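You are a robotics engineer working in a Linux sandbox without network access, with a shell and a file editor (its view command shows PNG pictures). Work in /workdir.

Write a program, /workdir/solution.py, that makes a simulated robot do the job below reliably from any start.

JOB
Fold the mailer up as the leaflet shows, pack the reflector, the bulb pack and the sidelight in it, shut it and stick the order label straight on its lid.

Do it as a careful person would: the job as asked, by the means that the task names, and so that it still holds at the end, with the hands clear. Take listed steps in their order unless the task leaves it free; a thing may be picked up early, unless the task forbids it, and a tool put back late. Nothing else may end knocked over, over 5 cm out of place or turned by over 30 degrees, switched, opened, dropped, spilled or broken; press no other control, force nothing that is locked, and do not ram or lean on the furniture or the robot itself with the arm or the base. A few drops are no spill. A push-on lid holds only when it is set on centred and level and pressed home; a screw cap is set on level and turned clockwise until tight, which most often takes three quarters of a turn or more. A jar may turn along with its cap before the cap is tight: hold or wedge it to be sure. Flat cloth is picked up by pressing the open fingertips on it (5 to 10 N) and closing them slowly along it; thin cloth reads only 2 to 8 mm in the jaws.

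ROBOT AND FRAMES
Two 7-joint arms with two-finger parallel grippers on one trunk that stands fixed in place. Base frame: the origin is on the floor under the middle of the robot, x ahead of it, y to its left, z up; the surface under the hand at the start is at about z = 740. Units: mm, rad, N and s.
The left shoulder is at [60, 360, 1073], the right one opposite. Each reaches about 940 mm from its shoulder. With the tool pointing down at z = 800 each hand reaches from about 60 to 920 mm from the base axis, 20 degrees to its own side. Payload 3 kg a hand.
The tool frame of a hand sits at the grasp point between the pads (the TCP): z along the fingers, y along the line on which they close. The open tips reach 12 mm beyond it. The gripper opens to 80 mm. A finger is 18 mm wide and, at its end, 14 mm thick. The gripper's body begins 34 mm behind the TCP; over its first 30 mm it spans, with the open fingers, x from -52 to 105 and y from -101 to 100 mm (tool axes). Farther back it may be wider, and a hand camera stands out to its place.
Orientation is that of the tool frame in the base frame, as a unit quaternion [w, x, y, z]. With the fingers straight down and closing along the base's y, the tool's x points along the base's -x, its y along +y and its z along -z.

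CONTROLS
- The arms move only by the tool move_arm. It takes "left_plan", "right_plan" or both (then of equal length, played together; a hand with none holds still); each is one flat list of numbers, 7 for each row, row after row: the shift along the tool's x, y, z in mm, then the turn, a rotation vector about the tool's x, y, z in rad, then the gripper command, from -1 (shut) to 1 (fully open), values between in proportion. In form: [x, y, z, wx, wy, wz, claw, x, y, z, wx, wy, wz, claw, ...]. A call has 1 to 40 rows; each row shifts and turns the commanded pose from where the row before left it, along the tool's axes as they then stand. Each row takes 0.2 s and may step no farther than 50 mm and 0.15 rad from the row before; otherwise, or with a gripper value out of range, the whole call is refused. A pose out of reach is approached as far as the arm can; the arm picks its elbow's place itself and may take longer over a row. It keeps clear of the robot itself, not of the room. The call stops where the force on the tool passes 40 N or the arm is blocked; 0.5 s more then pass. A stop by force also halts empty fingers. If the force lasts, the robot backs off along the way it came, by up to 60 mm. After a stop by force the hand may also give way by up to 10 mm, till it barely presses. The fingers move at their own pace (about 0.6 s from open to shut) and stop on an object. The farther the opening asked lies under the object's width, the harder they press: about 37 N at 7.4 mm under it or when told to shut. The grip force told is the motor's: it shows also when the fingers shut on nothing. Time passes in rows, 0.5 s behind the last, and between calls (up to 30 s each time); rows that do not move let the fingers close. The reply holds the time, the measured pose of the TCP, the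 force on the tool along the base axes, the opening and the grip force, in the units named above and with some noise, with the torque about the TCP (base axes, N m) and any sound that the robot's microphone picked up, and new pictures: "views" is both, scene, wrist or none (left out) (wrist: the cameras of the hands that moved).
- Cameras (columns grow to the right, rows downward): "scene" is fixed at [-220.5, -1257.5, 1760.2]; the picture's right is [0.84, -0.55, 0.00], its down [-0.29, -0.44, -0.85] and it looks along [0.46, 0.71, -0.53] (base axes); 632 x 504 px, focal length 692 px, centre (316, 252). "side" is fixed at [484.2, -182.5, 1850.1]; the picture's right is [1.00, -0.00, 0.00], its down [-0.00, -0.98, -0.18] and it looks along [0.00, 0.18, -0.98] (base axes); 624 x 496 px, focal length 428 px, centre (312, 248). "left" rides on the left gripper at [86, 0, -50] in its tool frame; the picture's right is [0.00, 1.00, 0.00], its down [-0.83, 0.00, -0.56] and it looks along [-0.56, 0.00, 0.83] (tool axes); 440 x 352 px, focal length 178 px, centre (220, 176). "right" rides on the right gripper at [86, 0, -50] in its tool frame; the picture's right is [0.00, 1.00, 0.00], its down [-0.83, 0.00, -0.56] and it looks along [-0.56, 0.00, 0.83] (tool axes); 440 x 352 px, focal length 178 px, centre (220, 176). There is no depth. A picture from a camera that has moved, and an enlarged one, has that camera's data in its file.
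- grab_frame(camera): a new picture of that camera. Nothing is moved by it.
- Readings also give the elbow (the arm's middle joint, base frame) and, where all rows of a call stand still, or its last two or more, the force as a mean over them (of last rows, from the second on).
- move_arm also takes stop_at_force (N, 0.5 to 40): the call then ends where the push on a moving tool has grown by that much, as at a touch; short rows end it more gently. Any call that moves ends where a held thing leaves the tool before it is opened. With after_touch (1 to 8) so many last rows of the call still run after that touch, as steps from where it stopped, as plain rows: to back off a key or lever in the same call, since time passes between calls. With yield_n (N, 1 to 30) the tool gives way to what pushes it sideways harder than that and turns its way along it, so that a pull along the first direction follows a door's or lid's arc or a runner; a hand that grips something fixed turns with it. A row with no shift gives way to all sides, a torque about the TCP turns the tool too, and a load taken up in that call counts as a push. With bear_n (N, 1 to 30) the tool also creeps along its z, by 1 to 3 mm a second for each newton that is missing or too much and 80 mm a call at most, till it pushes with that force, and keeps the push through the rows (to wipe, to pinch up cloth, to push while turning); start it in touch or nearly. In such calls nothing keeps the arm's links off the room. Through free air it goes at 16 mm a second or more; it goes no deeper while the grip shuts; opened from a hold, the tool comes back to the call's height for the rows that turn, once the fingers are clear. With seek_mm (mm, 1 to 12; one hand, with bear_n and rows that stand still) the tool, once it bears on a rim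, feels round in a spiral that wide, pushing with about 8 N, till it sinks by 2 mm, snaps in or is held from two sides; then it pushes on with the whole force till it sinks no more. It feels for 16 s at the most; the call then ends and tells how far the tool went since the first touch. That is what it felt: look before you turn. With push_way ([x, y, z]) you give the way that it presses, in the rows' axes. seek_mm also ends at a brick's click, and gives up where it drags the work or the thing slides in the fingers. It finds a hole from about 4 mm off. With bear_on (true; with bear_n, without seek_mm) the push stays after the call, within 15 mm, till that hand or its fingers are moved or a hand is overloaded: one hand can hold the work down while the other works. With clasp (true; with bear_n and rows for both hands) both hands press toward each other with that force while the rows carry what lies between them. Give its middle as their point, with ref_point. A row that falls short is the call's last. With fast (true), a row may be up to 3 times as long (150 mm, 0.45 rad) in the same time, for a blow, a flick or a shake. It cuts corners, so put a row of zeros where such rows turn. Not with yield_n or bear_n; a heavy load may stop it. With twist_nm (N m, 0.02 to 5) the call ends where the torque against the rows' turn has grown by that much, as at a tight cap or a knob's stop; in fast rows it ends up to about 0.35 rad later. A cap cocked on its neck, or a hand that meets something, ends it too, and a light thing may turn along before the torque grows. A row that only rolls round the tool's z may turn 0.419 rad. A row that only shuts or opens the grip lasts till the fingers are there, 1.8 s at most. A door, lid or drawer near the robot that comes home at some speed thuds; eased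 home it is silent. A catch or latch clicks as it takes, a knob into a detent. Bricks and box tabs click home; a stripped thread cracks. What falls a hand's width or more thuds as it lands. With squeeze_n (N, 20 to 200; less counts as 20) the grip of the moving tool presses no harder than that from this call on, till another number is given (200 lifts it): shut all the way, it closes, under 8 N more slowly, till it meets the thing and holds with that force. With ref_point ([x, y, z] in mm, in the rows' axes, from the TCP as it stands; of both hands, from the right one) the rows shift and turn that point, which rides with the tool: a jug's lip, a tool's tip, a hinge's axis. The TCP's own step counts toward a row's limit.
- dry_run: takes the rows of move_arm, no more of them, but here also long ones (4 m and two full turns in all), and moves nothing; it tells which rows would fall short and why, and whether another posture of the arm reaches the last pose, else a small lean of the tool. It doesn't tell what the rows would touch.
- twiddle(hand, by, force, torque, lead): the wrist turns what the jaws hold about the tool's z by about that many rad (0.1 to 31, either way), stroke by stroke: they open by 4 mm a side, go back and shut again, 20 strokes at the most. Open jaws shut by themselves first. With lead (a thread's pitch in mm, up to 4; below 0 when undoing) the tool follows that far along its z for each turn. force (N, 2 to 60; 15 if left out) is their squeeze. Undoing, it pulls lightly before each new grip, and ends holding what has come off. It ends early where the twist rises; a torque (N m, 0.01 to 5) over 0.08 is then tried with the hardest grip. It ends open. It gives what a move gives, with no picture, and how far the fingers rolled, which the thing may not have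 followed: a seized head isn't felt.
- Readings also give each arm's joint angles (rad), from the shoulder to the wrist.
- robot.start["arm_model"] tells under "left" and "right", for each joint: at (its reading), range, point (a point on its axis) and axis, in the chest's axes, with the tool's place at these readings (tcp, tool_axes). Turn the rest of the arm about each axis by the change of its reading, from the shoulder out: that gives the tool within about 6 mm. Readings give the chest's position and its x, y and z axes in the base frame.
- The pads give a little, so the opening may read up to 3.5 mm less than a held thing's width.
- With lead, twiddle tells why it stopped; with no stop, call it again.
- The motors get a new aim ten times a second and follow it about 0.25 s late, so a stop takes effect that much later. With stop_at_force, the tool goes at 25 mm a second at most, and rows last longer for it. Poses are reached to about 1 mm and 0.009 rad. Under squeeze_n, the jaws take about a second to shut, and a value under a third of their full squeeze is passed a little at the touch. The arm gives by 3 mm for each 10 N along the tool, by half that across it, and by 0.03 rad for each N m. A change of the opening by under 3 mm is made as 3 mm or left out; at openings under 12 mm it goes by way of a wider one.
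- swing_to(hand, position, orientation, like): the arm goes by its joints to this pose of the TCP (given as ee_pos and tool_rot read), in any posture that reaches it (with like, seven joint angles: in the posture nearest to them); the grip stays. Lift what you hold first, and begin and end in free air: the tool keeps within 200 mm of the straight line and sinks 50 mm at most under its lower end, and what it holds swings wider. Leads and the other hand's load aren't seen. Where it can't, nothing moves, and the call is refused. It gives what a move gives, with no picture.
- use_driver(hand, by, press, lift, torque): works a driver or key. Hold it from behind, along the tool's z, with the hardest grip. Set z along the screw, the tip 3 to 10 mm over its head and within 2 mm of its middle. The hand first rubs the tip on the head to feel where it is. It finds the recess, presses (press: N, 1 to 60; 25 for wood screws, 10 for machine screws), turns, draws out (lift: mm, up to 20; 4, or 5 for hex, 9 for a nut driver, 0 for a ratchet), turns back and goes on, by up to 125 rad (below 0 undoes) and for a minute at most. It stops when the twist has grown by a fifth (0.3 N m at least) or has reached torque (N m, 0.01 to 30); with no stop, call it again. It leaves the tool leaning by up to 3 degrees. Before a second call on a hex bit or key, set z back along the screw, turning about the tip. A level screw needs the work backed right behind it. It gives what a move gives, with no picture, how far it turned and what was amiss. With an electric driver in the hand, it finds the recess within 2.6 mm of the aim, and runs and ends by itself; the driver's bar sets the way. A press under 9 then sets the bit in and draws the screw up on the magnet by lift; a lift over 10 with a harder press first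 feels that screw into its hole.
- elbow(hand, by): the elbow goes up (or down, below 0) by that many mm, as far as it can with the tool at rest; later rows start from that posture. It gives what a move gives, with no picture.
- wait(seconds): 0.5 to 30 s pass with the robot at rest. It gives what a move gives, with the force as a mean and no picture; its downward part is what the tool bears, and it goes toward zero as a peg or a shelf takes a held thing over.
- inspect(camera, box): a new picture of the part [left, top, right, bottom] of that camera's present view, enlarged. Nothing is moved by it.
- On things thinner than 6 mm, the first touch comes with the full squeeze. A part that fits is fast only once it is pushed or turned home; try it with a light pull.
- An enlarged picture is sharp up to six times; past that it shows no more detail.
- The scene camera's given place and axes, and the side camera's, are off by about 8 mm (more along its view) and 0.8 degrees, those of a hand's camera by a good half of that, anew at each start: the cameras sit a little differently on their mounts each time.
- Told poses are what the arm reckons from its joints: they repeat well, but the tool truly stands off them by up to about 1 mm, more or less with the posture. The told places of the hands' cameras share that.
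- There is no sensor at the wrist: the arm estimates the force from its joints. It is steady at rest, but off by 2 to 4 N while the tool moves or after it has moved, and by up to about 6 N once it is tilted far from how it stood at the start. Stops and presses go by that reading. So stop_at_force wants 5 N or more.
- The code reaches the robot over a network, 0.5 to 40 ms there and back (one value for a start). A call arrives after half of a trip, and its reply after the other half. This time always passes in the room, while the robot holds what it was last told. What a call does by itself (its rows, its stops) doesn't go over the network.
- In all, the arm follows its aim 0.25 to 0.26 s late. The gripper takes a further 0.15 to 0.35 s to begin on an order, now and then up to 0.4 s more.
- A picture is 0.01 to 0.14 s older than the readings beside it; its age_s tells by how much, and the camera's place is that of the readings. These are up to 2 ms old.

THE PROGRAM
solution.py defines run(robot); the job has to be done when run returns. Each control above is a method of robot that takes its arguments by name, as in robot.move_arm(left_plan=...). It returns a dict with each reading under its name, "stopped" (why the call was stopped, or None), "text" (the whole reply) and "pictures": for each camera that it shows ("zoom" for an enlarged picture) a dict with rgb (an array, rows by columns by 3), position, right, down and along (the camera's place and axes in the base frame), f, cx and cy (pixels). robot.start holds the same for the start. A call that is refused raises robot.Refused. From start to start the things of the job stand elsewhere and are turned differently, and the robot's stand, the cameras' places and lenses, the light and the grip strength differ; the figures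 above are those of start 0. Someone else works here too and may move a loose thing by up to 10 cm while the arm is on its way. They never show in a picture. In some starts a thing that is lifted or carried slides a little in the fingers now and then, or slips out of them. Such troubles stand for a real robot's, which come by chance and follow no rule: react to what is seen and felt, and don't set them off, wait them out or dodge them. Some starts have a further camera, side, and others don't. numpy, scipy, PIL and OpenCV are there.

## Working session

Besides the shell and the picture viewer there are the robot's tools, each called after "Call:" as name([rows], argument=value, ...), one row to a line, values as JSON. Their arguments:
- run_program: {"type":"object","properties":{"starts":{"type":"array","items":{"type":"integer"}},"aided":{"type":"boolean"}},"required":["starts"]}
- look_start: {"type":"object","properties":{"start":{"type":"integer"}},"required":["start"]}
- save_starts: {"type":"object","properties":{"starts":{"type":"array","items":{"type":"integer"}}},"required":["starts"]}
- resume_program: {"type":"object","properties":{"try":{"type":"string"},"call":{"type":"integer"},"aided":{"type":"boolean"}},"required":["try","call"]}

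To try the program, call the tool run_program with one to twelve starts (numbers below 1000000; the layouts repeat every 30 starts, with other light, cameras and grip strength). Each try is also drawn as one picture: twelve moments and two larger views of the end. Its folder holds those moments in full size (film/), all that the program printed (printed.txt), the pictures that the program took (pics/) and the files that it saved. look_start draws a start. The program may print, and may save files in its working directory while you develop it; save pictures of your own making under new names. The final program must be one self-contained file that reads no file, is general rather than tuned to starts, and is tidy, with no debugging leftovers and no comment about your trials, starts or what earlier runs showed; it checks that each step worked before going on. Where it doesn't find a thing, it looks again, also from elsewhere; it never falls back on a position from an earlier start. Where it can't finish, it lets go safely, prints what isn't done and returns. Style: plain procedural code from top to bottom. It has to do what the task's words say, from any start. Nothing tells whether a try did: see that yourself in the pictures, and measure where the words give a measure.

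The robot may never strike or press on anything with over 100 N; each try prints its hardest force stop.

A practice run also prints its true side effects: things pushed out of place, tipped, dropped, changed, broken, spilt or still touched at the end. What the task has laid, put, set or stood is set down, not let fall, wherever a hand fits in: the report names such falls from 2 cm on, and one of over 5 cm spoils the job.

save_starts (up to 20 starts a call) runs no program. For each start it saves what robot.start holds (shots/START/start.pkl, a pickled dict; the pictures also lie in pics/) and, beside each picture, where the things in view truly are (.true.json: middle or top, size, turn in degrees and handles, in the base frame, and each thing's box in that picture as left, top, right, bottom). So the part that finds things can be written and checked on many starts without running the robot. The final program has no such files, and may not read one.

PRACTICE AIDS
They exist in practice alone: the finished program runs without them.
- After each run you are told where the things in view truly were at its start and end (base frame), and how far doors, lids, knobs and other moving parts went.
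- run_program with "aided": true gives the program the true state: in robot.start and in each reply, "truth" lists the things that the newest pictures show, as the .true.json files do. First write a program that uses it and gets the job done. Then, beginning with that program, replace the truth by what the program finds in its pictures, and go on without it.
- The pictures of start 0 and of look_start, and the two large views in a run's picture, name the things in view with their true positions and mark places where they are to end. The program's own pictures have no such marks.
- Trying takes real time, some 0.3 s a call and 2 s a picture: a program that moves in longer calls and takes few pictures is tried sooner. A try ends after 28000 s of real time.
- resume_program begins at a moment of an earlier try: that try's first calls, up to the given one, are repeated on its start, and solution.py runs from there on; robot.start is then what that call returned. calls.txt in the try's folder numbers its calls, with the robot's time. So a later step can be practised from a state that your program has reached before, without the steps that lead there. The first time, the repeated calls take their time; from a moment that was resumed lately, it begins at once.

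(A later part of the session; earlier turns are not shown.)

Call:
run_program(starts=[31,32,37])

```text
start 31: the program ran to its end; ended at 915 s after 398 calls; force stops 4, the hardest at 40 N; side effects: none; picture: runs/087_start31/film.png
truly, at the start (base frame, mm): mailer middle [425.0, -123.0, 741.0], turned -122.0 degrees; reflector middle [487.0, 207.0, 748.0], turned 76.0 degrees; mailer inside top [428.0, -125.0, 743.0], turned -122.0 degrees; bulb pack middle [380.0, 181.0, 748.0], turned 72.0 degrees; sidelight middle [638.0, 94.0, 748.0], turned 61.0 degrees; order label middle [385.0, -580.0, 816.0], turned -52.0 degrees; mailer left inner wall middle [526.0, 37.0, 741.0], turned to -0.0 degrees (shut 90.0, open 0.0); mailer left wall top middle [508.0, 8.0, 741.0], turned to -0.0 degrees (shut 90.0, open 0.0); mailer right lid wing middle [510.0, -295.0, 741.0], turned to 0.0 degrees (shut 90.0, open 0.0); mailer right back ear middle [436.0, -257.0, 741.0], turned to 0.0 degrees (shut 90.0, open 0.0); mailer left outer wall middle [489.0, -21.0, 741.0], turned to -0.0 degrees (shut 90.0, open 0.0); mailer left front ear middle [414.0, 12.0, 741.0], turned to -0.0 degrees (shut 90.0, open 0.0); mailer right wall top middle [342.0, -253.0, 741.0], turned to -0.0 degrees (shut 90.0, open 0.0); mailer right outer wall middle [361.0, -224.0, 741.0], turned to -0.0 degrees (shut 90.0, open 0.0); mailer left back ear middle [551.0, -76.0, 741.0], turned to 0.0 degrees (shut 90.0, open 0.0); mailer right inner wall middle [324.0, -282.0, 741.0], turned to -0.0 degrees (shut 90.0, open 0.0)
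truly, at the end (base frame, mm): mailer middle [500.0, 5.0, 741.0], turned -88.0 degrees; reflector middle [502.0, 51.0, 751.0], turned -177.0 degrees; mailer inside top [504.0, 5.0, 743.0], turned -88.0 degrees; bulb pack middle [510.0, -32.0, 751.0], turned -177.0 degrees; sidelight middle [508.0, 12.0, 751.0], turned -179.0 degrees; order label middle [501.0, -16.0, 804.0], turned -89.0 degrees; label feeder middle [427.0, -547.0, 777.0], turned -52.0 degrees; mailer left wall top middle [496.0, 90.0, 804.0], turned to 94.7 degrees (shut 90.0, open 0.0); mailer right wall top middle [504.0, -80.0, 805.0], turned to 88.1 degrees (shut 90.0, open 0.0); mailer left outer wall middle [496.0, 94.0, 773.0], turned to 89.6 degrees (shut 90.0, open 0.0); mailer right outer wall middle [504.0, -83.0, 773.0], turned to 89.6 degrees (shut 90.0, open 0.0); mailer right front ear middle [475.0, -81.0, 772.0], turned to 89.4 degrees (shut 90.0, open 0.0); mailer left back ear middle [525.0, 91.0, 771.0], turned to 89.5 degrees (shut 90.0, open 0.0); mailer left lid wing middle [498.0, 81.0, 779.0], turned to 93.3 degrees (shut 90.0, open 0.0); mailer left front ear middle [467.0, 89.0, 772.0], turned to 89.4 degrees (shut 90.0, open 0.0); mailer left inner wall middle [496.0, 86.0, 773.0], turned to 84.6 degrees (shut 90.0, open 0.0)
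truly, parts that move: mailer left inner wall turns from 90 (shut) to 0 (open) degrees: -0 at the start, -0 to 118.7 on the way, 84.6 at the end; mailer left wall top turns from 90 (shut) to 0 (open) degrees: -0 at the start, -0.3 to 98.3 on the way, 94.7 at the end; mailer right lid wing turns from 90 (shut) to 0 (open) degrees: 0 at the start, -1.5 to 155.6 on the way, 89.6 at the end; mailer right back ear turns from 90 (shut) to 0 (open) degrees: 0 at the start, -3.7 to 138.8 on the way, 89.5 at the end; mailer left outer wall turns from 90 (shut) to 0 (open) degrees: -0 at the start, -4.3 to 90.5 on the way, 89.6 at the end; mailer left front ear turns from 90 (shut) to 0 (open) degrees: -0 at the start, -23 to 157.2 on the way, 89.4 at the end; mailer right wall top turns from 90 (shut) to 0 (open) degrees: -0 at the start, -0 to 98.4 on the way, 88.1 at the end; mailer right outer wall turns from 90 (shut) to 0 (open) degrees: -0 at the start, -0 to 90.4 on the way, 89.6 at the end
Done: finding the things
Done: making room
Trouble in move_both: the arm met something
Done: the front wall
Done: the back wall
Done: the right ears
Done: the left ears
Done: the left side wall
Done: the right side wall
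Done: packing the reflector
Done: packing the bulb pack
Done: packing the sidelight
Done: the left wing
Done: the right wing
Done: shutting the lid
Done: the label

start 32: the program ran to its end; ended at 853 s after 373 calls; force stops 1, the hardest at 40 N; side effects: none; picture: runs/087_start32/film.png
truly, at the start (base frame, mm): mailer middle [535.0, -46.0, 741.0], turned 162.0 degrees; reflector middle [494.0, 191.0, 748.0], turned 9.0 degrees; mailer inside top [534.0, -50.0, 743.0], turned 162.0 degrees; bulb pack middle [643.0, 165.0, 748.0], turned 16.0 degrees; sidelight middle [467.0, 394.0, 748.0], turned -1.0 degrees; order label middle [614.0, -418.0, 816.0], turned -87.0 degrees; mailer left lid wing middle [579.0, -233.0, 741.0], turned to 0.0 degrees (shut 90.0, open 0.0); mailer left back ear middle [612.0, -157.0, 741.0], turned to 0.0 degrees (shut 90.0, open 0.0); mailer lid middle [484.0, -203.0, 741.0], turned to -0.0 degrees (shut 90.0, open 0.0); mailer back wall middle [509.0, -125.0, 741.0], turned to -0.0 degrees (shut 90.0, open 0.0); mailer tuck flap middle [460.0, -276.0, 741.0], turned to -0.0 degrees (shut 90.0, open 0.0); label feeder middle [668.0, -416.0, 777.0], turned -87.0 degrees; mailer left outer wall middle [649.0, -83.0, 741.0], turned to -0.0 degrees (shut 90.0, open 0.0); mailer left wall top middle [682.0, -94.0, 741.0], turned to -0.0 degrees (shut 90.0, open 0.0); mailer left inner wall middle [714.0, -104.0, 741.0], turned to -0.0 degrees (shut 90.0, open 0.0); mailer front wall middle [560.0, 33.0, 741.0], turned to 0.0 degrees (shut 90.0, open 0.0)
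truly, at the end (base frame, mm): mailer middle [505.0, 32.0, 741.0], turned -88.0 degrees; reflector middle [508.0, 77.0, 751.0], turned 0.0 degrees; mailer inside top [509.0, 32.0, 743.0], turned -88.0 degrees; bulb pack middle [512.0, -6.0, 751.0], turned 2.0 degrees; sidelight middle [510.0, 38.0, 751.0], turned 0.0 degrees; order label middle [506.0, 9.0, 804.0], turned -88.0 degrees; label feeder middle [668.0, -415.0, 777.0], turned -87.0 degrees; mailer left wall top middle [502.0, 117.0, 804.0], turned to 94.8 degrees (shut 90.0, open 0.0); mailer right wall top middle [507.0, -54.0, 805.0], turned to 88.3 degrees (shut 90.0, open 0.0); mailer left outer wall middle [502.0, 120.0, 773.0], turned to 89.6 degrees (shut 90.0, open 0.0); mailer right outer wall middle [507.0, -57.0, 773.0], turned to 89.6 degrees (shut 90.0, open 0.0); mailer right front ear middle [478.0, -54.0, 772.0], turned to 89.4 degrees (shut 90.0, open 0.0); mailer left front ear middle [473.0, 116.0, 772.0], turned to 89.4 degrees (shut 90.0, open 0.0); mailer right lid wing middle [508.0, -46.0, 779.0], turned to 89.1 degrees (shut 90.0, open 0.0); mailer left inner wall middle [502.0, 113.0, 773.0], turned to 84.5 degrees (shut 90.0, open 0.0); mailer left lid wing middle [504.0, 107.0, 779.0], turned to 93.7 degrees (shut 90.0, open 0.0)
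truly, parts that move: mailer left lid wing turns from 90 (shut) to 0 (open) degrees: 0 at the start, 0 to 160.3 on the way, 93.7 at the end; mailer left back ear turns from 90 (shut) to 0 (open) degrees: 0 at the start, -3.2 to 138.6 on the way, 89.5 at the end; mailer lid turns from 90 (shut) to 0 (open) degrees: -0 at the start, -0 to 91.5 on the way, 91.5 at the end; mailer back wall turns from 90 (shut) to 0 (open) degrees: -0 at the start, -0 to 136.8 on the way, 91 at the end; mailer tuck flap turns from 90 (shut) to 0 (open) degrees: -0 at the start, -0.1 to 112.9 on the way, 88.1 at the end; mailer left outer wall turns from 90 (shut) to 0 (open) degrees: -0 at the start, -6 to 90.5 on the way, 89.6 at the end; mailer left wall top turns from 90 (shut) to 0 (open) degrees: -0 at the start, -0.3 to 97.7 on the way, 94.8 at the end; mailer left inner wall turns from 90 (shut) to 0 (open) degrees: -0 at the start, -0 to 114.5 on the way, 84.5 at the end
Done: finding the things
Done: making room
Done: the front wall
Done: the back wall
Done: the right ears
Done: the left ears
Done: the left side wall
Done: the right side wall
Done: packing the reflector
Done: packing the bulb pack
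Done: packing the sidelight
Done: the left wing
Done: the right wing
Done: shutting the lid
Done: the label

start 37: the program ran to its end; ended at 857 s after 374 calls; force stops 0; side effects: none; picture: runs/087_start37/film.png
truly, at the start (base frame, mm): mailer middle [556.0, -207.0, 741.0], turned 131.0 degrees; reflector middle [318.0, 174.0, 748.0], turned 85.0 degrees; mailer inside top [553.0, -210.0, 743.0], turned 131.0 degrees; bulb pack middle [328.0, 13.0, 748.0], turned -46.0 degrees; sidelight middle [500.0, 117.0, 748.0], turned -110.0 degrees; order label middle [422.0, -600.0, 816.0], turned -77.0 degrees; leaflet middle [810.0, -75.0, 873.0], turned -85.0 degrees; mailer right front ear middle [547.0, -72.0, 741.0], turned to -0.0 degrees (shut 90.0, open 0.0); mailer tuck flap middle [373.0, -366.0, 741.0], turned to -0.0 degrees (shut 90.0, open 0.0); mailer lid middle [432.0, -315.0, 741.0], turned to -0.0 degrees (shut 90.0, open 0.0); mailer front wall middle [618.0, -153.0, 741.0], turned to 0.0 degrees (shut 90.0, open 0.0); mailer right lid wing middle [366.0, -240.0, 741.0], turned to 0.0 degrees (shut 90.0, open 0.0); mailer left lid wing middle [498.0, -391.0, 741.0], turned to 0.0 degrees (shut 90.0, open 0.0); mailer back wall middle [493.0, -262.0, 741.0], turned to -0.0 degrees (shut 90.0, open 0.0); mailer right outer wall middle [477.0, -117.0, 741.0], turned to -0.0 degrees (shut 90.0, open 0.0); mailer right wall top middle [454.0, -90.0, 741.0], turned to -0.0 degrees (shut 90.0, open 0.0)
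truly, at the end (base frame, mm): mailer middle [489.0, 3.0, 741.0], turned -89.0 degrees; reflector middle [492.0, 50.0, 751.0], turned -180.0 degrees; mailer inside top [493.0, 3.0, 743.0], turned -89.0 degrees; bulb pack middle [496.0, -33.0, 751.0], turned 2.0 degrees; sidelight middle [494.0, 10.0, 751.0], turned 0.0 degrees; order label middle [490.0, -19.0, 804.0], turned -89.0 degrees; mailer left wall top middle [488.0, 88.0, 804.0], turned to 94.7 degrees (shut 90.0, open 0.0); mailer right wall top middle [491.0, -82.0, 804.0], turned to 93.7 degrees (shut 90.0, open 0.0); label feeder middle [474.0, -588.0, 777.0], turned -77.0 degrees; mailer left outer wall middle [488.0, 92.0, 773.0], turned to 89.6 degrees (shut 90.0, open 0.0); mailer right outer wall middle [491.0, -85.0, 773.0], turned to 89.6 degrees (shut 90.0, open 0.0); mailer left lid wing middle [489.0, 79.0, 779.0], turned to 92.9 degrees (shut 90.0, open 0.0); mailer right lid wing middle [493.0, -74.0, 779.0], turned to 89.0 degrees (shut 90.0, open 0.0); mailer left inner wall middle [488.0, 84.0, 773.0], turned to 84.6 degrees (shut 90.0, open 0.0); mailer right front ear middle [462.0, -83.0, 772.0], turned to 89.4 degrees (shut 90.0, open 0.0); mailer left front ear middle [458.0, 88.0, 772.0], turned to 89.4 degrees (shut 90.0, open 0.0)
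truly, parts that move: mailer right front ear turns from 90 (shut) to 0 (open) degrees: -0 at the start, -20.6 to 152.4 on the way, 89.4 at the end; mailer tuck flap turns from 90 (shut) to 0 (open) degrees: -0 at the start, -0 to 118 on the way, 88.1 at the end; mailer lid turns from 90 (shut) to 0 (open) degrees: -0 at the start, -1.4 to 91.5 on the way, 91.5 at the end; mailer front wall turns from 90 (shut) to 0 (open) degrees: 0 at the start, 0 to 143.9 on the way, 89.3 at the end; mailer right lid wing turns from 90 (shut) to 0 (open) degrees: 0 at the start, -0.6 to 145.6 on the way, 89 at the end; mailer left lid wing turns from 90 (shut) to 0 (open) degrees: 0 at the start, -0.3 to 156.3 on the way, 92.9 at the end; mailer back wall turns from 90 (shut) to 0 (open) degrees: -0 at the start, -0 to 138.3 on the way, 91.1 at the end; mailer right outer wall turns from 90 (shut) to 0 (open) degrees: -0 at the start, -0 to 90.4 on the way, 89.6 at the end
Done: finding the things
Done: making room
Done: the front wall
Done: the back wall
Done: the right ears
Done: the left ears
Done: the left side wall
Done: the right side wall
Done: packing the reflector
Done: packing the bulb pack
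Done: packing the sidelight
Done: the left wing
Done: the right wing
Done: shutting the lid
Done: the label
```

Call:
run_program(starts=[20,21,22,23,24,25,26,27,28,29])

```text
start 20: the program ran to its end; ended at 907 s after 402 calls; force stops 4, the hardest at 40 N; side effects: none; picture: runs/088_start20/film.png
truly, at the start (base frame, mm): mailer middle [461.0, -3.0, 741.0], turned 81.0 degrees; reflector middle [327.0, 218.0, 748.0], turned 123.0 degrees; mailer inside top [457.0, -3.0, 743.0], turned 81.0 degrees; bulb pack middle [455.0, 373.0, 748.0], turned 137.0 degrees; sidelight middle [598.0, 274.0, 748.0], turned 34.0 degrees; order label middle [447.0, -304.0, 816.0], turned -85.0 degrees; mailer left outer wall middle [443.0, -122.0, 741.0], turned to -0.0 degrees (shut 90.0, open 0.0); mailer left front ear middle [525.0, -122.0, 741.0], turned to -0.0 degrees (shut 90.0, open 0.0); mailer front wall middle [543.0, -16.0, 741.0], turned to 0.0 degrees (shut 90.0, open 0.0); mailer left wall top middle [438.0, -156.0, 741.0], turned to -0.0 degrees (shut 90.0, open 0.0); mailer left back ear middle [364.0, -97.0, 741.0], turned to 0.0 degrees (shut 90.0, open 0.0); mailer left inner wall middle [433.0, -190.0, 741.0], turned to -0.0 degrees (shut 90.0, open 0.0); mailer back wall middle [379.0, 9.0, 741.0], turned to -0.0 degrees (shut 90.0, open 0.0); mailer right inner wall middle [489.0, 183.0, 741.0], turned to -0.0 degrees (shut 90.0, open 0.0); label feeder middle [501.0, -300.0, 777.0], turned -85.0 degrees; mailer right front ear middle [557.0, 91.0, 741.0], turned to -0.0 degrees (shut 90.0, open 0.0)
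truly, at the end (base frame, mm): mailer middle [501.0, 149.0, 741.0], turned -89.0 degrees; reflector middle [505.0, 195.0, 751.0], turned -180.0 degrees; mailer inside top [505.0, 149.0, 743.0], turned -89.0 degrees; bulb pack middle [509.0, 113.0, 751.0], turned -179.0 degrees; sidelight middle [508.0, 156.0, 751.0], turned -1.0 degrees; order label middle [501.0, 128.0, 804.0], turned -90.0 degrees; label feeder middle [501.0, -300.0, 777.0], turned -86.0 degrees; mailer left wall top middle [500.0, 234.0, 804.0], turned to 94.8 degrees (shut 90.0, open 0.0); mailer right wall top middle [503.0, 64.0, 804.0], turned to 94.5 degrees (shut 90.0, open 0.0); mailer left outer wall middle [500.0, 237.0, 773.0], turned to 89.6 degrees (shut 90.0, open 0.0); mailer right outer wall middle [503.0, 60.0, 773.0], turned to 89.6 degrees (shut 90.0, open 0.0); mailer left front ear middle [471.0, 234.0, 772.0], turned to 89.4 degrees (shut 90.0, open 0.0); mailer right front ear middle [474.0, 63.0, 772.0], turned to 89.4 degrees (shut 90.0, open 0.0); mailer left lid wing middle [502.0, 225.0, 779.0], turned to 93.2 degrees (shut 90.0, open 0.0); mailer left inner wall middle [500.0, 230.0, 773.0], turned to 84.5 degrees (shut 90.0, open 0.0); mailer right lid wing middle [504.0, 72.0, 779.0], turned to 89.0 degrees (shut 90.0, open 0.0)
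truly, parts that move: mailer left outer wall turns from 90 (shut) to 0 (open) degrees: -0 at the start, -0 to 90.5 on the way, 89.6 at the end; mailer left front ear turns from 90 (shut) to 0 (open) degrees: -0 at the start, -21.3 to 156.6 on the way, 89.4 at the end; mailer front wall turns from 90 (shut) to 0 (open) degrees: 0 at the start, -0.1 to 144.1 on the way, 89.5 at the end; mailer left wall top turns from 90 (shut) to 0 (open) degrees: -0 at the start, -0.3 to 97.8 on the way, 94.8 at the end; mailer left back ear turns from 90 (shut) to 0 (open) degrees: 0 at the start, -9.7 to 137.1 on the way, 89.5 at the end; mailer left inner wall turns from 90 (shut) to 0 (open) degrees: -0 at the start, -0 to 117.3 on the way, 84.5 at the end; mailer back wall turns from 90 (shut) to 0 (open) degrees: -0 at the start, -0.1 to 140.9 on the way, 90.9 at the end; mailer right inner wall turns from 90 (shut) to 0 (open) degrees: -0 at the start, -0 to 116.5 on the way, 84.8 at the end
Done: finding the things
Done: making room
Trouble in front_wall: the arm met something
Done: the front wall
Done: the back wall
Done: the right ears
Done: the left ears
Done: the left side wall
Done: the right side wall
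Done: packing the reflector
Done: packing the bulb pack
Done: packing the sidelight
Done: the left wing
Done: the right wing
Done: shutting the lid
Done: the label

start 21: the program ran to its end; ended at 827 s after 358 calls; force stops 1, the hardest at 40 N; side effects: none; picture: runs/088_start21/film.png
truly, at the start (base frame, mm): mailer middle [462.0, -85.0, 741.0], turned -63.0 degrees; reflector middle [483.0, 263.0, 748.0], turned -73.0 degrees; mailer inside top [465.0, -83.0, 743.0], turned -63.0 degrees; bulb pack middle [727.0, 147.0, 748.0], turned 60.0 degrees; sidelight middle [588.0, 216.0, 748.0], turned 114.0 degrees; order label middle [463.0, -370.0, 816.0], turned -118.0 degrees; mailer right wall top middle [531.0, -223.0, 741.0], turned to -0.0 degrees (shut 90.0, open 0.0); mailer right inner wall middle [546.0, -254.0, 741.0], turned to -0.0 degrees (shut 90.0, open 0.0); mailer right outer wall middle [515.0, -192.0, 741.0], turned to -0.0 degrees (shut 90.0, open 0.0); mailer right back ear middle [583.0, -144.0, 741.0], turned to 0.0 degrees (shut 90.0, open 0.0); mailer left lid wing middle [564.0, 78.0, 741.0], turned to 0.0 degrees (shut 90.0, open 0.0); mailer right front ear middle [437.0, -217.0, 741.0], turned to -0.0 degrees (shut 90.0, open 0.0); mailer right lid wing middle [653.0, -101.0, 741.0], turned to 0.0 degrees (shut 90.0, open 0.0); label feeder middle [511.0, -396.0, 777.0], turned -118.0 degrees; mailer back wall middle [536.0, -47.0, 741.0], turned to -0.0 degrees (shut 90.0, open 0.0); mailer left back ear middle [486.0, 48.0, 741.0], turned to 0.0 degrees (shut 90.0, open 0.0)
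truly, at the end (base frame, mm): mailer middle [497.0, 83.0, 741.0], turned -90.0 degrees; reflector middle [501.0, 128.0, 751.0], turned 0.0 degrees; mailer inside top [501.0, 83.0, 743.0], turned -90.0 degrees; bulb pack middle [504.0, 45.0, 751.0], turned -180.0 degrees; sidelight middle [504.0, 89.0, 751.0], turned 179.0 degrees; order label middle [497.0, 62.0, 804.0], turned -90.0 degrees; label feeder middle [511.0, -395.0, 777.0], turned -118.0 degrees; mailer left wall top middle [496.0, 168.0, 804.0], turned to 94.8 degrees (shut 90.0, open 0.0); mailer right wall top middle [497.0, -2.0, 804.0], turned to 90.7 degrees (shut 90.0, open 0.0); mailer left outer wall middle [496.0, 172.0, 773.0], turned to 89.6 degrees (shut 90.0, open 0.0); mailer right outer wall middle [497.0, -5.0, 773.0], turned to 89.6 degrees (shut 90.0, open 0.0); mailer left front ear middle [467.0, 168.0, 772.0], turned to 89.5 degrees (shut 90.0, open 0.0); mailer left lid wing middle [498.0, 159.0, 779.0], turned to 92.7 degrees (shut 90.0, open 0.0); mailer left inner wall middle [496.0, 164.0, 773.0], turned to 84.5 degrees (shut 90.0, open 0.0); mailer right lid wing middle [498.0, 6.0, 779.0], turned to 89.0 degrees (shut 90.0, open 0.0); mailer left back ear middle [525.0, 168.0, 771.0], turned to 89.5 degrees (shut 90.0, open 0.0)
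truly, parts that move: mailer right wall top turns from 90 (shut) to 0 (open) degrees: -0 at the start, -0 to 98.7 on the way, 90.7 at the end; mailer right inner wall turns from 90 (shut) to 0 (open) degrees: -0 at the start, -0 to 118 on the way, 88.7 at the end; mailer right outer wall turns from 90 (shut) to 0 (open) degrees: -0 at the start, -0 to 90.4 on the way, 89.6 at the end; mailer right back ear turns from 90 (shut) to 0 (open) degrees: 0 at the start, 0 to 131.2 on the way, 89.5 at the end; mailer left lid wing turns from 90 (shut) to 0 (open) degrees: 0 at the start, 0 to 155.9 on the way, 92.7 at the end; mailer right front ear turns from 90 (shut) to 0 (open) degrees: -0 at the start, -21.7 to 152.9 on the way, 89.5 at the end; mailer right lid wing turns from 90 (shut) to 0 (open) degrees: 0 at the start, -0.2 to 148.4 on the way, 89 at the end; mailer back wall turns from 90 (shut) to 0 (open) degrees: -0 at the start, -0 to 106.2 on the way, 91.1 at the end
Done: finding the things
Done: making room
Done: the front wall
Done: the back wall
Done: the right ears
Done: the left ears
Done: the left side wall
Done: the right side wall
Done: packing the reflector
Done: packing the bulb pack
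Done: packing the sidelight
Done: the left wing
Done: the right wing
Done: shutting the lid
Done: the label

start 22: the program ran to its end; ended at 816 s after 355 calls; force stops 0; side effects: none; picture: runs/088_start22/film.png
truly, at the start (base frame, mm): mailer middle [473.0, -104.0, 741.0], turned -51.0 degrees; reflector middle [393.0, 165.0, 748.0], turned -33.0 degrees; mailer inside top [476.0, -102.0, 743.0], turned -51.0 degrees; bulb pack middle [510.0, 176.0, 748.0], turned 24.0 degrees; sidelight middle [457.0, 297.0, 748.0], turned -46.0 degrees; order label middle [442.0, -413.0, 816.0], turned -103.0 degrees; mailer right inner wall middle [593.0, -250.0, 741.0], turned to -0.0 degrees (shut 90.0, open 0.0); mailer right wall top middle [571.0, -224.0, 741.0], turned to -0.0 degrees (shut 90.0, open 0.0); mailer right outer wall middle [549.0, -197.0, 741.0], turned to -0.0 degrees (shut 90.0, open 0.0); mailer right back ear middle [605.0, -136.0, 741.0], turned to 0.0 degrees (shut 90.0, open 0.0); label feeder middle [494.0, -425.0, 777.0], turned -103.0 degrees; mailer left lid wing middle [537.0, 77.0, 741.0], turned to 0.0 degrees (shut 90.0, open 0.0); mailer right front ear middle [478.0, -239.0, 741.0], turned to -0.0 degrees (shut 90.0, open 0.0); leaflet middle [881.0, -171.0, 873.0], turned -80.0 degrees; mailer tuck flap middle [661.0, 49.0, 741.0], turned to -0.0 degrees (shut 90.0, open 0.0); mailer right lid wing middle [664.0, -78.0, 741.0], turned to 0.0 degrees (shut 90.0, open 0.0)
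truly, at the end (base frame, mm): mailer middle [500.0, 39.0, 741.0], turned -89.0 degrees; reflector middle [503.0, 84.0, 751.0], turned 1.0 degrees; mailer inside top [504.0, 39.0, 743.0], turned -89.0 degrees; bulb pack middle [509.0, 2.0, 751.0], turned 1.0 degrees; sidelight middle [507.0, 47.0, 751.0], turned -1.0 degrees; order label middle [501.0, 18.0, 804.0], turned -89.0 degrees; label feeder middle [494.0, -425.0, 777.0], turned -103.0 degrees; mailer right wall top middle [501.0, -46.0, 805.0], turned to 88.1 degrees (shut 90.0, open 0.0); mailer left wall top middle [498.0, 124.0, 804.0], turned to 94.8 degrees (shut 90.0, open 0.0); mailer left outer wall middle [498.0, 127.0, 773.0], turned to 89.6 degrees (shut 90.0, open 0.0); mailer right outer wall middle [501.0, -50.0, 773.0], turned to 89.6 degrees (shut 90.0, open 0.0); mailer right front ear middle [472.0, -47.0, 772.0], turned to 89.4 degrees (shut 90.0, open 0.0); mailer right lid wing middle [503.0, -38.0, 779.0], turned to 89.2 degrees (shut 90.0, open 0.0); mailer left front ear middle [469.0, 123.0, 772.0], turned to 89.4 degrees (shut 90.0, open 0.0); mailer right inner wall middle [501.0, -43.0, 774.0], turned to 91.3 degrees (shut 90.0, open 0.0); mailer left lid wing middle [500.0, 115.0, 779.0], turned to 93.3 degrees (shut 90.0, open 0.0)
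truly, parts that move: mailer right inner wall turns from 90 (shut) to 0 (open) degrees: -0 at the start, -0 to 117.3 on the way, 91.3 at the end; mailer right wall top turns from 90 (shut) to 0 (open) degrees: -0 at the start, -0 to 98.4 on the way, 88.1 at the end; mailer right outer wall turns from 90 (shut) to 0 (open) degrees: -0 at the start, -0 to 90.4 on the way, 89.6 at the end; mailer right back ear turns from 90 (shut) to 0 (open) degrees: 0 at the start, -6.8 to 140.6 on the way, 89.5 at the end; mailer left lid wing turns from 90 (shut) to 0 (open) degrees: 0 at the start, -0.3 to 156.7 on the way, 93.3 at the end; mailer right front ear turns from 90 (shut) to 0 (open) degrees: -0 at the start, -24 to 154.2 on the way, 89.4 at the end; mailer tuck flap turns from 90 (shut) to 0 (open) degrees: -0 at the start, -0 to 119.4 on the way, 88.1 at the end; mailer right lid wing turns from 90 (shut) to 0 (open) degrees: 0 at the start, -0.3 to 150.2 on the way, 89.2 at the end
Done: finding the things
Done: making room
Done: the front wall
Done: the back wall
Done: the right ears
Done: the left ears
Done: the left side wall
Done: the right side wall
Done: packing the reflector
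Done: packing the bulb pack
Done: packing the sidelight
Done: the left wing
Done: the right wing
Done: shutting the lid
Done: the label

start 23: the program ran to its end; ended at 893 s after 399 calls; force stops 3, the hardest at 40 N; side effects: none; picture: runs/088_start23/film.png
truly, at the start (base frame, mm): mailer middle [482.0, -20.0, 741.0], turned 124.0 degrees; reflector middle [424.0, 231.0, 748.0], turned 171.0 degrees; mailer inside top [479.0, -23.0, 743.0], turned 124.0 degrees; bulb pack middle [567.0, 194.0, 748.0], turned -21.0 degrees; sidelight middle [585.0, 333.0, 748.0], turned -63.0 degrees; order label middle [540.0, -366.0, 816.0], turned -107.0 degrees; mailer left wall top middle [568.0, -149.0, 741.0], turned to -0.0 degrees (shut 90.0, open 0.0); mailer left inner wall middle [587.0, -177.0, 741.0], turned to -0.0 degrees (shut 90.0, open 0.0); mailer left outer wall middle [549.0, -120.0, 741.0], turned to -0.0 degrees (shut 90.0, open 0.0); mailer left back ear middle [474.0, -155.0, 741.0], turned to 0.0 degrees (shut 90.0, open 0.0); mailer left front ear middle [609.0, -64.0, 741.0], turned to -0.0 degrees (shut 90.0, open 0.0); mailer left lid wing middle [401.0, -195.0, 741.0], turned to 0.0 degrees (shut 90.0, open 0.0); mailer back wall middle [413.0, -67.0, 741.0], turned to -0.0 degrees (shut 90.0, open 0.0); mailer front wall middle [551.0, 26.0, 741.0], turned to 0.0 degrees (shut 90.0, open 0.0); label feeder middle [592.0, -381.0, 777.0], turned -107.0 degrees; leaflet middle [801.0, 18.0, 873.0], turned -98.0 degrees
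truly, at the end (base frame, mm): mailer middle [488.0, 90.0, 741.0], turned -89.0 degrees; reflector middle [491.0, 136.0, 751.0], turned -180.0 degrees; mailer inside top [492.0, 90.0, 743.0], turned -89.0 degrees; bulb pack middle [495.0, 53.0, 751.0], turned 2.0 degrees; order label middle [489.0, 70.0, 804.0], turned -88.0 degrees; label feeder middle [592.0, -381.0, 777.0], turned -107.0 degrees; mailer right wall top middle [490.0, 4.0, 804.0], turned to 91.8 degrees (shut 90.0, open 0.0); mailer left wall top middle [485.0, 175.0, 804.0], turned to 94.0 degrees (shut 90.0, open 0.0); mailer right outer wall middle [490.0, 1.0, 773.0], turned to 89.6 degrees (shut 90.0, open 0.0); mailer left outer wall middle [485.0, 178.0, 773.0], turned to 89.6 degrees (shut 90.0, open 0.0); mailer right lid wing middle [491.0, 12.0, 779.0], turned to 89.0 degrees (shut 90.0, open 0.0); mailer right front ear middle [460.0, 4.0, 772.0], turned to 89.4 degrees (shut 90.0, open 0.0); mailer right inner wall middle [490.0, 8.0, 774.0], turned to 87.5 degrees (shut 90.0, open 0.0); mailer right back ear middle [518.0, 5.0, 771.0], turned to 89.5 degrees (shut 90.0, open 0.0); mailer left back ear middle [514.0, 175.0, 771.0], turned to 89.5 degrees (shut 90.0, open 0.0); mailer left inner wall middle [485.0, 171.0, 773.0], turned to 85.3 degrees (shut 90.0, open 0.0)
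truly, parts that move: mailer left wall top turns from 90 (shut) to 0 (open) degrees: -0 at the start, -0.3 to 97.8 on the way, 94 at the end; mailer left inner wall turns from 90 (shut) to 0 (open) degrees: -0 at the start, -0 to 111.6 on the way, 85.3 at the end; mailer left outer wall turns from 90 (shut) to 0 (open) degrees: -0 at the start, -1 to 90.5 on the way, 89.6 at the end; mailer left back ear turns from 90 (shut) to 0 (open) degrees: 0 at the start, -6.9 to 137.8 on the way, 89.5 at the end; mailer left front ear turns from 90 (shut) to 0 (open) degrees: -0 at the start, -21 to 155.1 on the way, 89.5 at the end; mailer left lid wing turns from 90 (shut) to 0 (open) degrees: 0 at the start, 0 to 157.6 on the way, 93.5 at the end; mailer back wall turns from 90 (shut) to 0 (open) degrees: -0 at the start, -0 to 139.6 on the way, 91.1 at the end; mailer front wall turns from 90 (shut) to 0 (open) degrees: 0 at the start, 0 to 144 on the way, 89.3 at the end
Done: finding the things
Done: making room
Trouble in front_wall: the arm met something
Done: the front wall
Done: the back wall
Done: the right ears
Done: the left ears
Done: the left side wall
Done: the right side wall
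Done: packing the reflector
Done: packing the bulb pack
Done: packing the sidelight
Done: the left wing
Done: the right wing
Done: shutting the lid
Done: the label

start 24: the program ran to its end; ended at 900 s after 398 calls; force stops 1, the hardest at 40 N; side effects: none; picture: runs/088_start24/film.png
truly, at the start (base frame, mm): mailer middle [459.0, -301.0, 742.0], turned 123.0 degrees; reflector middle [485.0, 289.0, 748.0], turned -30.0 degrees; mailer inside top [456.0, -303.0, 743.0], turned 123.0 degrees; bulb pack middle [621.0, 130.0, 748.0], turned 164.0 degrees; sidelight middle [623.0, -51.0, 748.0], turned -154.0 degrees; order label middle [478.0, -568.0, 816.0], turned -91.0 degrees; mailer left back ear middle [450.0, -436.0, 742.0], turned to 0.0 degrees (shut 90.0, open 0.0); mailer back wall middle [389.0, -347.0, 742.0], turned to -0.0 degrees (shut 90.0, open 0.0); mailer left lid wing middle [377.0, -475.0, 742.0], turned to 0.0 degrees (shut 90.0, open 0.0); mailer left outer wall middle [525.0, -401.0, 742.0], turned to 0.0 degrees (shut 90.0, open 0.0); mailer left wall top middle [544.0, -431.0, 742.0], turned to -0.0 degrees (shut 90.0, open 0.0); mailer lid middle [321.0, -392.0, 742.0], turned to -0.0 degrees (shut 90.0, open 0.0); label feeder middle [532.0, -569.0, 777.0], turned -91.0 degrees; mailer left inner wall middle [563.0, -459.0, 742.0], turned to -0.0 degrees (shut 90.0, open 0.0); mailer left front ear middle [586.0, -346.0, 741.0], turned to -0.0 degrees (shut 90.0, open 0.0); mailer tuck flap middle [257.0, -434.0, 741.0], turned to -0.0 degrees (shut 90.0, open 0.0)
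truly, at the end (base frame, mm): mailer middle [494.0, 0.0, 741.0], turned -88.0 degrees; reflector middle [497.0, 46.0, 751.0], turned 2.0 degrees; bulb pack middle [504.0, -37.0, 751.0], turned -177.0 degrees; sidelight middle [501.0, 8.0, 751.0], turned -179.0 degrees; order label middle [496.0, -20.0, 804.0], turned -88.0 degrees; mailer left wall top middle [491.0, 85.0, 804.0], turned to 94.8 degrees (shut 90.0, open 0.0); mailer right wall top middle [498.0, -85.0, 804.0], turned to 90.5 degrees (shut 90.0, open 0.0); label feeder middle [532.0, -569.0, 777.0], turned -91.0 degrees; mailer left outer wall middle [491.0, 89.0, 773.0], turned to 89.6 degrees (shut 90.0, open 0.0); mailer right outer wall middle [498.0, -88.0, 773.0], turned to 89.6 degrees (shut 90.0, open 0.0); mailer right front ear middle [469.0, -86.0, 772.0], turned to 89.4 degrees (shut 90.0, open 0.0); mailer left back ear middle [519.0, 86.0, 771.0], turned to 89.5 degrees (shut 90.0, open 0.0); mailer right lid wing middle [499.0, -77.0, 779.0], turned to 89.1 degrees (shut 90.0, open 0.0); mailer left lid wing middle [493.0, 76.0, 779.0], turned to 93.3 degrees (shut 90.0, open 0.0); mailer left inner wall middle [491.0, 81.0, 773.0], turned to 84.5 degrees (shut 90.0, open 0.0); mailer right inner wall middle [498.0, -81.0, 774.0], turned to 88.8 degrees (shut 90.0, open 0.0)
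truly, parts that move: mailer left back ear turns from 90 (shut) to 0 (open) degrees: 0 at the start, -9.1 to 137.5 on the way, 89.5 at the end; mailer back wall turns from 90 (shut) to 0 (open) degrees: -0 at the start, -0 to 140.6 on the way, 91.1 at the end; mailer left lid wing turns from 90 (shut) to 0 (open) degrees: 0 at the start, 0 to 157.2 on the way, 93.3 at the end; mailer left outer wall turns from 90 (shut) to 0 (open) degrees: 0 at the start, -0.2 to 90.5 on the way, 89.6 at the end; mailer left wall top turns from 90 (shut) to 0 (open) degrees: -0 at the start, -0.4 to 97.8 on the way, 94.8 at the end; mailer lid turns from 90 (shut) to 0 (open) degrees: -0 at the start, -0 to 91.5 on the way, 91.5 at the end; mailer left inner wall turns from 90 (shut) to 0 (open) degrees: -0 at the start, -0 to 118.6 on the way, 84.5 at the end; mailer left front ear turns from 90 (shut) to 0 (open) degrees: -0 at the start, -20 to 158.8 on the way, 89.4 at the end
Done: finding the things
Done: making room
Done: the front wall
Done: the back wall
Done: the right ears
Done: the left ears
Done: the left side wall
Done: the right side wall
Done: packing the reflector
Done: packing the bulb pack
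Done: packing the sidelight
Done: the left wing
Done: the right wing
Done: shutting the lid
Done: the label

start 25: the program ran to its end; ended at 314 s after 174 calls; force stops 0; side effects: none; picture: runs/088_start25/film.png
truly, at the start (base frame, mm): mailer middle [521.0, -92.0, 741.0], turned -90.0 degrees; reflector middle [542.0, 337.0, 748.0], turned 28.0 degrees; mailer inside top [525.0, -92.0, 743.0], turned -90.0 degrees; bulb pack middle [676.0, 141.0, 748.0], turned 12.0 degrees; sidelight middle [781.0, 110.0, 748.0], turned 143.0 degrees; order label middle [545.0, -471.0, 816.0], turned -82.0 degrees; mailer right inner wall middle [521.0, -281.0, 741.0], turned to -0.0 degrees (shut 90.0, open 0.0); mailer right wall top middle [521.0, -247.0, 741.0], turned to -0.0 degrees (shut 90.0, open 0.0); label feeder middle [599.0, -463.0, 777.0], turned -82.0 degrees; mailer right outer wall middle [521.0, -212.0, 741.0], turned to -0.0 degrees (shut 90.0, open 0.0); mailer right back ear middle [602.0, -200.0, 741.0], turned to 0.0 degrees (shut 90.0, open 0.0); mailer right front ear middle [439.0, -199.0, 741.0], turned to -0.0 degrees (shut 90.0, open 0.0); mailer right lid wing middle [685.0, -192.0, 741.0], turned to 0.0 degrees (shut 90.0, open 0.0); mailer back wall middle [604.0, -92.0, 741.0], turned to -0.0 degrees (shut 90.0, open 0.0); mailer left inner wall middle [521.0, 97.0, 741.0], turned to -0.0 degrees (shut 90.0, open 0.0); mailer lid middle [685.0, -92.0, 741.0], turned to -0.0 degrees (shut 90.0, open 0.0)
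truly, at the end (base frame, mm): mailer middle [615.0, -79.0, 742.0], turned -1.0 degrees; reflector middle [569.0, 390.0, 748.0], turned -1.0 degrees; mailer inside top [615.0, -75.0, 743.0], turned -1.0 degrees; bulb pack middle [749.0, 255.0, 748.0], turned 0.0 degrees; sidelight middle [809.0, 345.0, 748.0], turned 179.0 degrees; order label middle [545.0, -471.0, 816.0], turned -82.0 degrees; label feeder middle [599.0, -463.0, 777.0], turned -82.0 degrees; mailer tuck flap middle [621.0, 160.0, 755.0], turned to 28.3 degrees (shut 90.0, open 0.0); mailer left lid wing middle [519.0, 88.0, 742.0], turned to 0.2 degrees (shut 90.0, open 0.0); mailer lid middle [619.0, 86.0, 742.0], turned to -0.1 degrees (shut 90.0, open 0.0); mailer left front ear middle [506.0, -134.0, 771.0], turned to -11.1 degrees (shut 90.0, open 0.0); mailer left back ear middle [510.0, 6.0, 742.0], turned to 0.8 degrees (shut 90.0, open 0.0); mailer front wall middle [614.0, -133.0, 773.0], turned to 85.6 degrees (shut 90.0, open 0.0); mailer back wall middle [617.0, 4.0, 742.0], turned to -0.2 degrees (shut 90.0, open 0.0); mailer right lid wing middle [719.0, 83.0, 742.0], turned to 1.1 degrees (shut 90.0, open 0.0); mailer left outer wall middle [495.0, -76.0, 742.0], turned to 0.3 degrees (shut 90.0, open 0.0)
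truly, parts that move: mailer right inner wall turns from 90 (shut) to 0 (open) degrees: -0 at the start, -0 to -0 on the way, -0 at the end; mailer right wall top turns from 90 (shut) to 0 (open) degrees: -0 at the start, -0 to -0 on the way, 0 at the end; mailer right outer wall turns from 90 (shut) to 0 (open) degrees: -0 at the start, -0 to 0.5 on the way, 0.5 at the end; mailer right back ear turns from 90 (shut) to 0 (open) degrees: 0 at the start, 0 to 0.7 on the way, 0.6 at the end; mailer right front ear turns from 90 (shut) to 0 (open) degrees: -0 at the start, -25.6 to -0 on the way, -11.1 at the end; mailer right lid wing turns from 90 (shut) to 0 (open) degrees: 0 at the start, 0 to 1.1 on the way, 1.1 at the end; mailer back wall turns from 90 (shut) to 0 (open) degrees: -0 at the start, -1.1 to 0.1 on the way, -0.2 at the end; mailer left inner wall turns from 90 (shut) to 0 (open) degrees: -0 at the start, -14 to -0 on the way, -0.8 at the end
Done: finding the things
Done: making room
Done: the front wall
Trouble in back_wall: the card gives way under the fingers
Trouble in back_wall: the card gives way under the fingers
Trouble in back_wall: the card gives way under the fingers
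Not done: the back wall, the right ears, the left ears, the left side wall, the right side wall, packing the reflector, packing the bulb pack, packing the sidelight, the left wing, the right wing, shutting the lid, the label

start 26: the program ran to its end; ended at 138 s after 91 calls; force stops 1, the hardest at 40 N; side effects: none; picture: runs/088_start26/film.png
truly, at the start (base frame, mm): mailer middle [542.0, -120.0, 741.0], turned -171.0 degrees; reflector middle [629.0, 183.0, 748.0], turned 77.0 degrees; mailer inside top [543.0, -124.0, 743.0], turned -171.0 degrees; bulb pack middle [443.0, 88.0, 748.0], turned 80.0 degrees; sidelight middle [345.0, 32.0, 748.0], turned -171.0 degrees; order label middle [497.0, -510.0, 816.0], turned -90.0 degrees; mailer lid middle [567.0, -283.0, 741.0], turned to -0.0 degrees (shut 90.0, open 0.0); mailer tuck flap middle [579.0, -359.0, 741.0], turned to -0.0 degrees (shut 90.0, open 0.0); mailer right lid wing middle [468.0, -298.0, 741.0], turned to 0.0 degrees (shut 90.0, open 0.0); mailer back wall middle [555.0, -202.0, 741.0], turned to -0.0 degrees (shut 90.0, open 0.0); mailer left lid wing middle [666.0, -267.0, 741.0], turned to 0.0 degrees (shut 90.0, open 0.0); label feeder middle [551.0, -510.0, 777.0], turned -90.0 degrees; mailer right back ear middle [448.0, -217.0, 741.0], turned to 0.0 degrees (shut 90.0, open 0.0); mailer left back ear middle [661.0, -184.0, 741.0], turned to 0.0 degrees (shut 90.0, open 0.0); mailer right outer wall middle [423.0, -139.0, 741.0], turned to -0.0 degrees (shut 90.0, open 0.0); mailer left outer wall middle [661.0, -102.0, 741.0], turned to -0.0 degrees (shut 90.0, open 0.0)
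truly, at the end (base frame, mm): mailer middle [533.0, -140.0, 742.0], turned -154.0 degrees; reflector middle [631.0, 271.0, 748.0], turned 180.0 degrees; mailer inside top [535.0, -144.0, 743.0], turned -154.0 degrees; bulb pack middle [393.0, 270.0, 748.0], turned 180.0 degrees; sidelight middle [406.0, 389.0, 748.0], turned 178.0 degrees; order label middle [497.0, -510.0, 816.0], turned -90.0 degrees; label feeder middle [551.0, -510.0, 777.0], turned -90.0 degrees; mailer right lid wing middle [514.0, -332.0, 742.0], turned to 0.0 degrees (shut 90.0, open 0.0); mailer tuck flap middle [638.0, -359.0, 741.0], turned to 0.0 degrees (shut 90.0, open 0.0); mailer right back ear middle [471.0, -261.0, 742.0], turned to 0.1 degrees (shut 90.0, open 0.0); mailer lid middle [604.0, -289.0, 742.0], turned to -0.0 degrees (shut 90.0, open 0.0); mailer left front ear middle [595.0, -20.0, 742.0], turned to 0.1 degrees (shut 90.0, open 0.0); mailer front wall middle [497.0, -66.0, 742.0], turned to -0.1 degrees (shut 90.0, open 0.0); mailer back wall middle [569.0, -215.0, 742.0], turned to 0.0 degrees (shut 90.0, open 0.0); mailer right inner wall middle [363.0, -222.0, 742.0], turned to 0.0 degrees (shut 90.0, open 0.0); mailer right wall top middle [393.0, -207.0, 742.0], turned to 0.0 degrees (shut 90.0, open 0.0)
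truly, parts that move: mailer lid turns from 90 (shut) to 0 (open) degrees: -0 at the start, -0 to -0 on the way, -0 at the end; mailer tuck flap turns from 90 (shut) to 0 (open) degrees: -0 at the start, -0 to -0 on the way, 0 at the end; mailer right lid wing turns from 90 (shut) to 0 (open) degrees: 0 at the start, 0 to 0 on the way, 0 at the end; mailer back wall turns from 90 (shut) to 0 (open) degrees: -0 at the start, -0 to -0 on the way, 0 at the end; mailer left lid wing turns from 90 (shut) to 0 (open) degrees: 0 at the start, 0 to 0.1 on the way, 0.1 at the end; mailer right back ear turns from 90 (shut) to 0 (open) degrees: 0 at the start, 0 to 0.1 on the way, 0.1 at the end; mailer left back ear turns from 90 (shut) to 0 (open) degrees: 0 at the start, 0 to 0 on the way, 0 at the end; mailer right outer wall turns from 90 (shut) to 0 (open) degrees: -0 at the start, -0 to -0 on the way, -0 at the end
Done: finding the things
Done: making room
Trouble in move_both: the arm met something
Trouble in front_wall: there is no room to turn the blank
Trouble in front_wall: there is no room to turn the blank
Trouble in front_wall: there is no room to turn the blank
Not done: the front wall, the back wall, the right ears, the left ears, the left side wall, the right side wall, packing the reflector, packing the bulb pack, packing the sidelight, the left wing, the right wing, shutting the lid, the label

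start 27: the program ran to its end; ended at 881 s after 381 calls; force stops 0; side effects: none; picture: runs/088_start27/film.png
truly, at the start (base frame, mm): mailer middle [452.0, -124.0, 741.0], turned -152.0 degrees; reflector middle [573.0, 165.0, 748.0], turned -122.0 degrees; mailer inside top [454.0, -128.0, 743.0], turned -152.0 degrees; bulb pack middle [344.0, 132.0, 748.0], turned 115.0 degrees; sidelight middle [468.0, 105.0, 748.0], turned 59.0 degrees; order label middle [593.0, -534.0, 816.0], turned -91.0 degrees; mailer tuck flap middle [564.0, -339.0, 741.0], turned to -0.0 degrees (shut 90.0, open 0.0); mailer lid middle [528.0, -270.0, 741.0], turned to -0.0 degrees (shut 90.0, open 0.0); mailer left front ear middle [510.0, -2.0, 741.0], turned to -0.0 degrees (shut 90.0, open 0.0); mailer right lid wing middle [439.0, -316.0, 741.0], turned to 0.0 degrees (shut 90.0, open 0.0); mailer left lid wing middle [617.0, -224.0, 741.0], turned to 0.0 degrees (shut 90.0, open 0.0); mailer back wall middle [491.0, -198.0, 741.0], turned to -0.0 degrees (shut 90.0, open 0.0); mailer right back ear middle [394.0, -246.0, 741.0], turned to 0.0 degrees (shut 90.0, open 0.0); label feeder middle [647.0, -535.0, 777.0], turned -91.0 degrees; mailer left inner wall middle [620.0, -37.0, 741.0], turned to -0.0 degrees (shut 90.0, open 0.0); mailer left wall top middle [589.0, -53.0, 741.0], turned to -0.0 degrees (shut 90.0, open 0.0)
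truly, at the end (base frame, mm): mailer middle [501.0, 9.0, 741.0], turned -89.0 degrees; reflector middle [505.0, 55.0, 751.0], turned -179.0 degrees; mailer inside top [505.0, 9.0, 743.0], turned -89.0 degrees; bulb pack middle [508.0, -29.0, 751.0], turned -179.0 degrees; sidelight middle [507.0, 16.0, 751.0], turned -1.0 degrees; order label middle [502.0, -11.0, 804.0], turned -89.0 degrees; mailer right wall top middle [502.0, -77.0, 805.0], turned to 88.7 degrees (shut 90.0, open 0.0); mailer left wall top middle [499.0, 94.0, 804.0], turned to 92.3 degrees (shut 90.0, open 0.0); mailer right outer wall middle [503.0, -80.0, 773.0], turned to 89.6 degrees (shut 90.0, open 0.0); mailer left outer wall middle [499.0, 97.0, 773.0], turned to 89.6 degrees (shut 90.0, open 0.0); label feeder middle [647.0, -534.0, 777.0], turned -91.0 degrees; mailer right front ear middle [473.0, -77.0, 772.0], turned to 89.4 degrees (shut 90.0, open 0.0); mailer right lid wing middle [504.0, -68.0, 779.0], turned to 90.0 degrees (shut 90.0, open 0.0); mailer left front ear middle [470.0, 93.0, 772.0], turned to 89.5 degrees (shut 90.0, open 0.0); mailer right inner wall middle [502.0, -73.0, 774.0], turned to 90.6 degrees (shut 90.0, open 0.0); mailer left inner wall middle [499.0, 90.0, 774.0], turned to 87.1 degrees (shut 90.0, open 0.0)
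truly, parts that move: mailer tuck flap turns from 90 (shut) to 0 (open) degrees: -0 at the start, -0.1 to 111.6 on the way, 88.1 at the end; mailer lid turns from 90 (shut) to 0 (open) degrees: -0 at the start, -0 to 91.5 on the way, 91.5 at the end; mailer left front ear turns from 90 (shut) to 0 (open) degrees: -0 at the start, -19.6 to 155.6 on the way, 89.5 at the end; mailer right lid wing turns from 90 (shut) to 0 (open) degrees: 0 at the start, -0.8 to 151.3 on the way, 90 at the end; mailer left lid wing turns from 90 (shut) to 0 (open) degrees: 0 at the start, 0 to 164.2 on the way, 94.7 at the end; mailer back wall turns from 90 (shut) to 0 (open) degrees: -0 at the start, -0 to 137.1 on the way, 90.8 at the end; mailer right back ear turns from 90 (shut) to 0 (open) degrees: 0 at the start, -3.5 to 139.8 on the way, 89.5 at the end; mailer left inner wall turns from 90 (shut) to 0 (open) degrees: -0 at the start, -0 to 114.7 on the way, 87.1 at the end
Done: finding the things
Done: making room
Done: the front wall
Done: the back wall
Done: the right ears
Done: the left ears
Done: the left side wall
Done: the right side wall
Done: packing the reflector
Done: packing the bulb pack
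Done: packing the sidelight
Done: the left wing
Done: the right wing
Done: shutting the lid
Done: the label

start 28: the program ran to its end; ended at 825 s after 361 calls; force stops 1, the hardest at 40 N; side effects: none; picture: runs/088_start28/film.png
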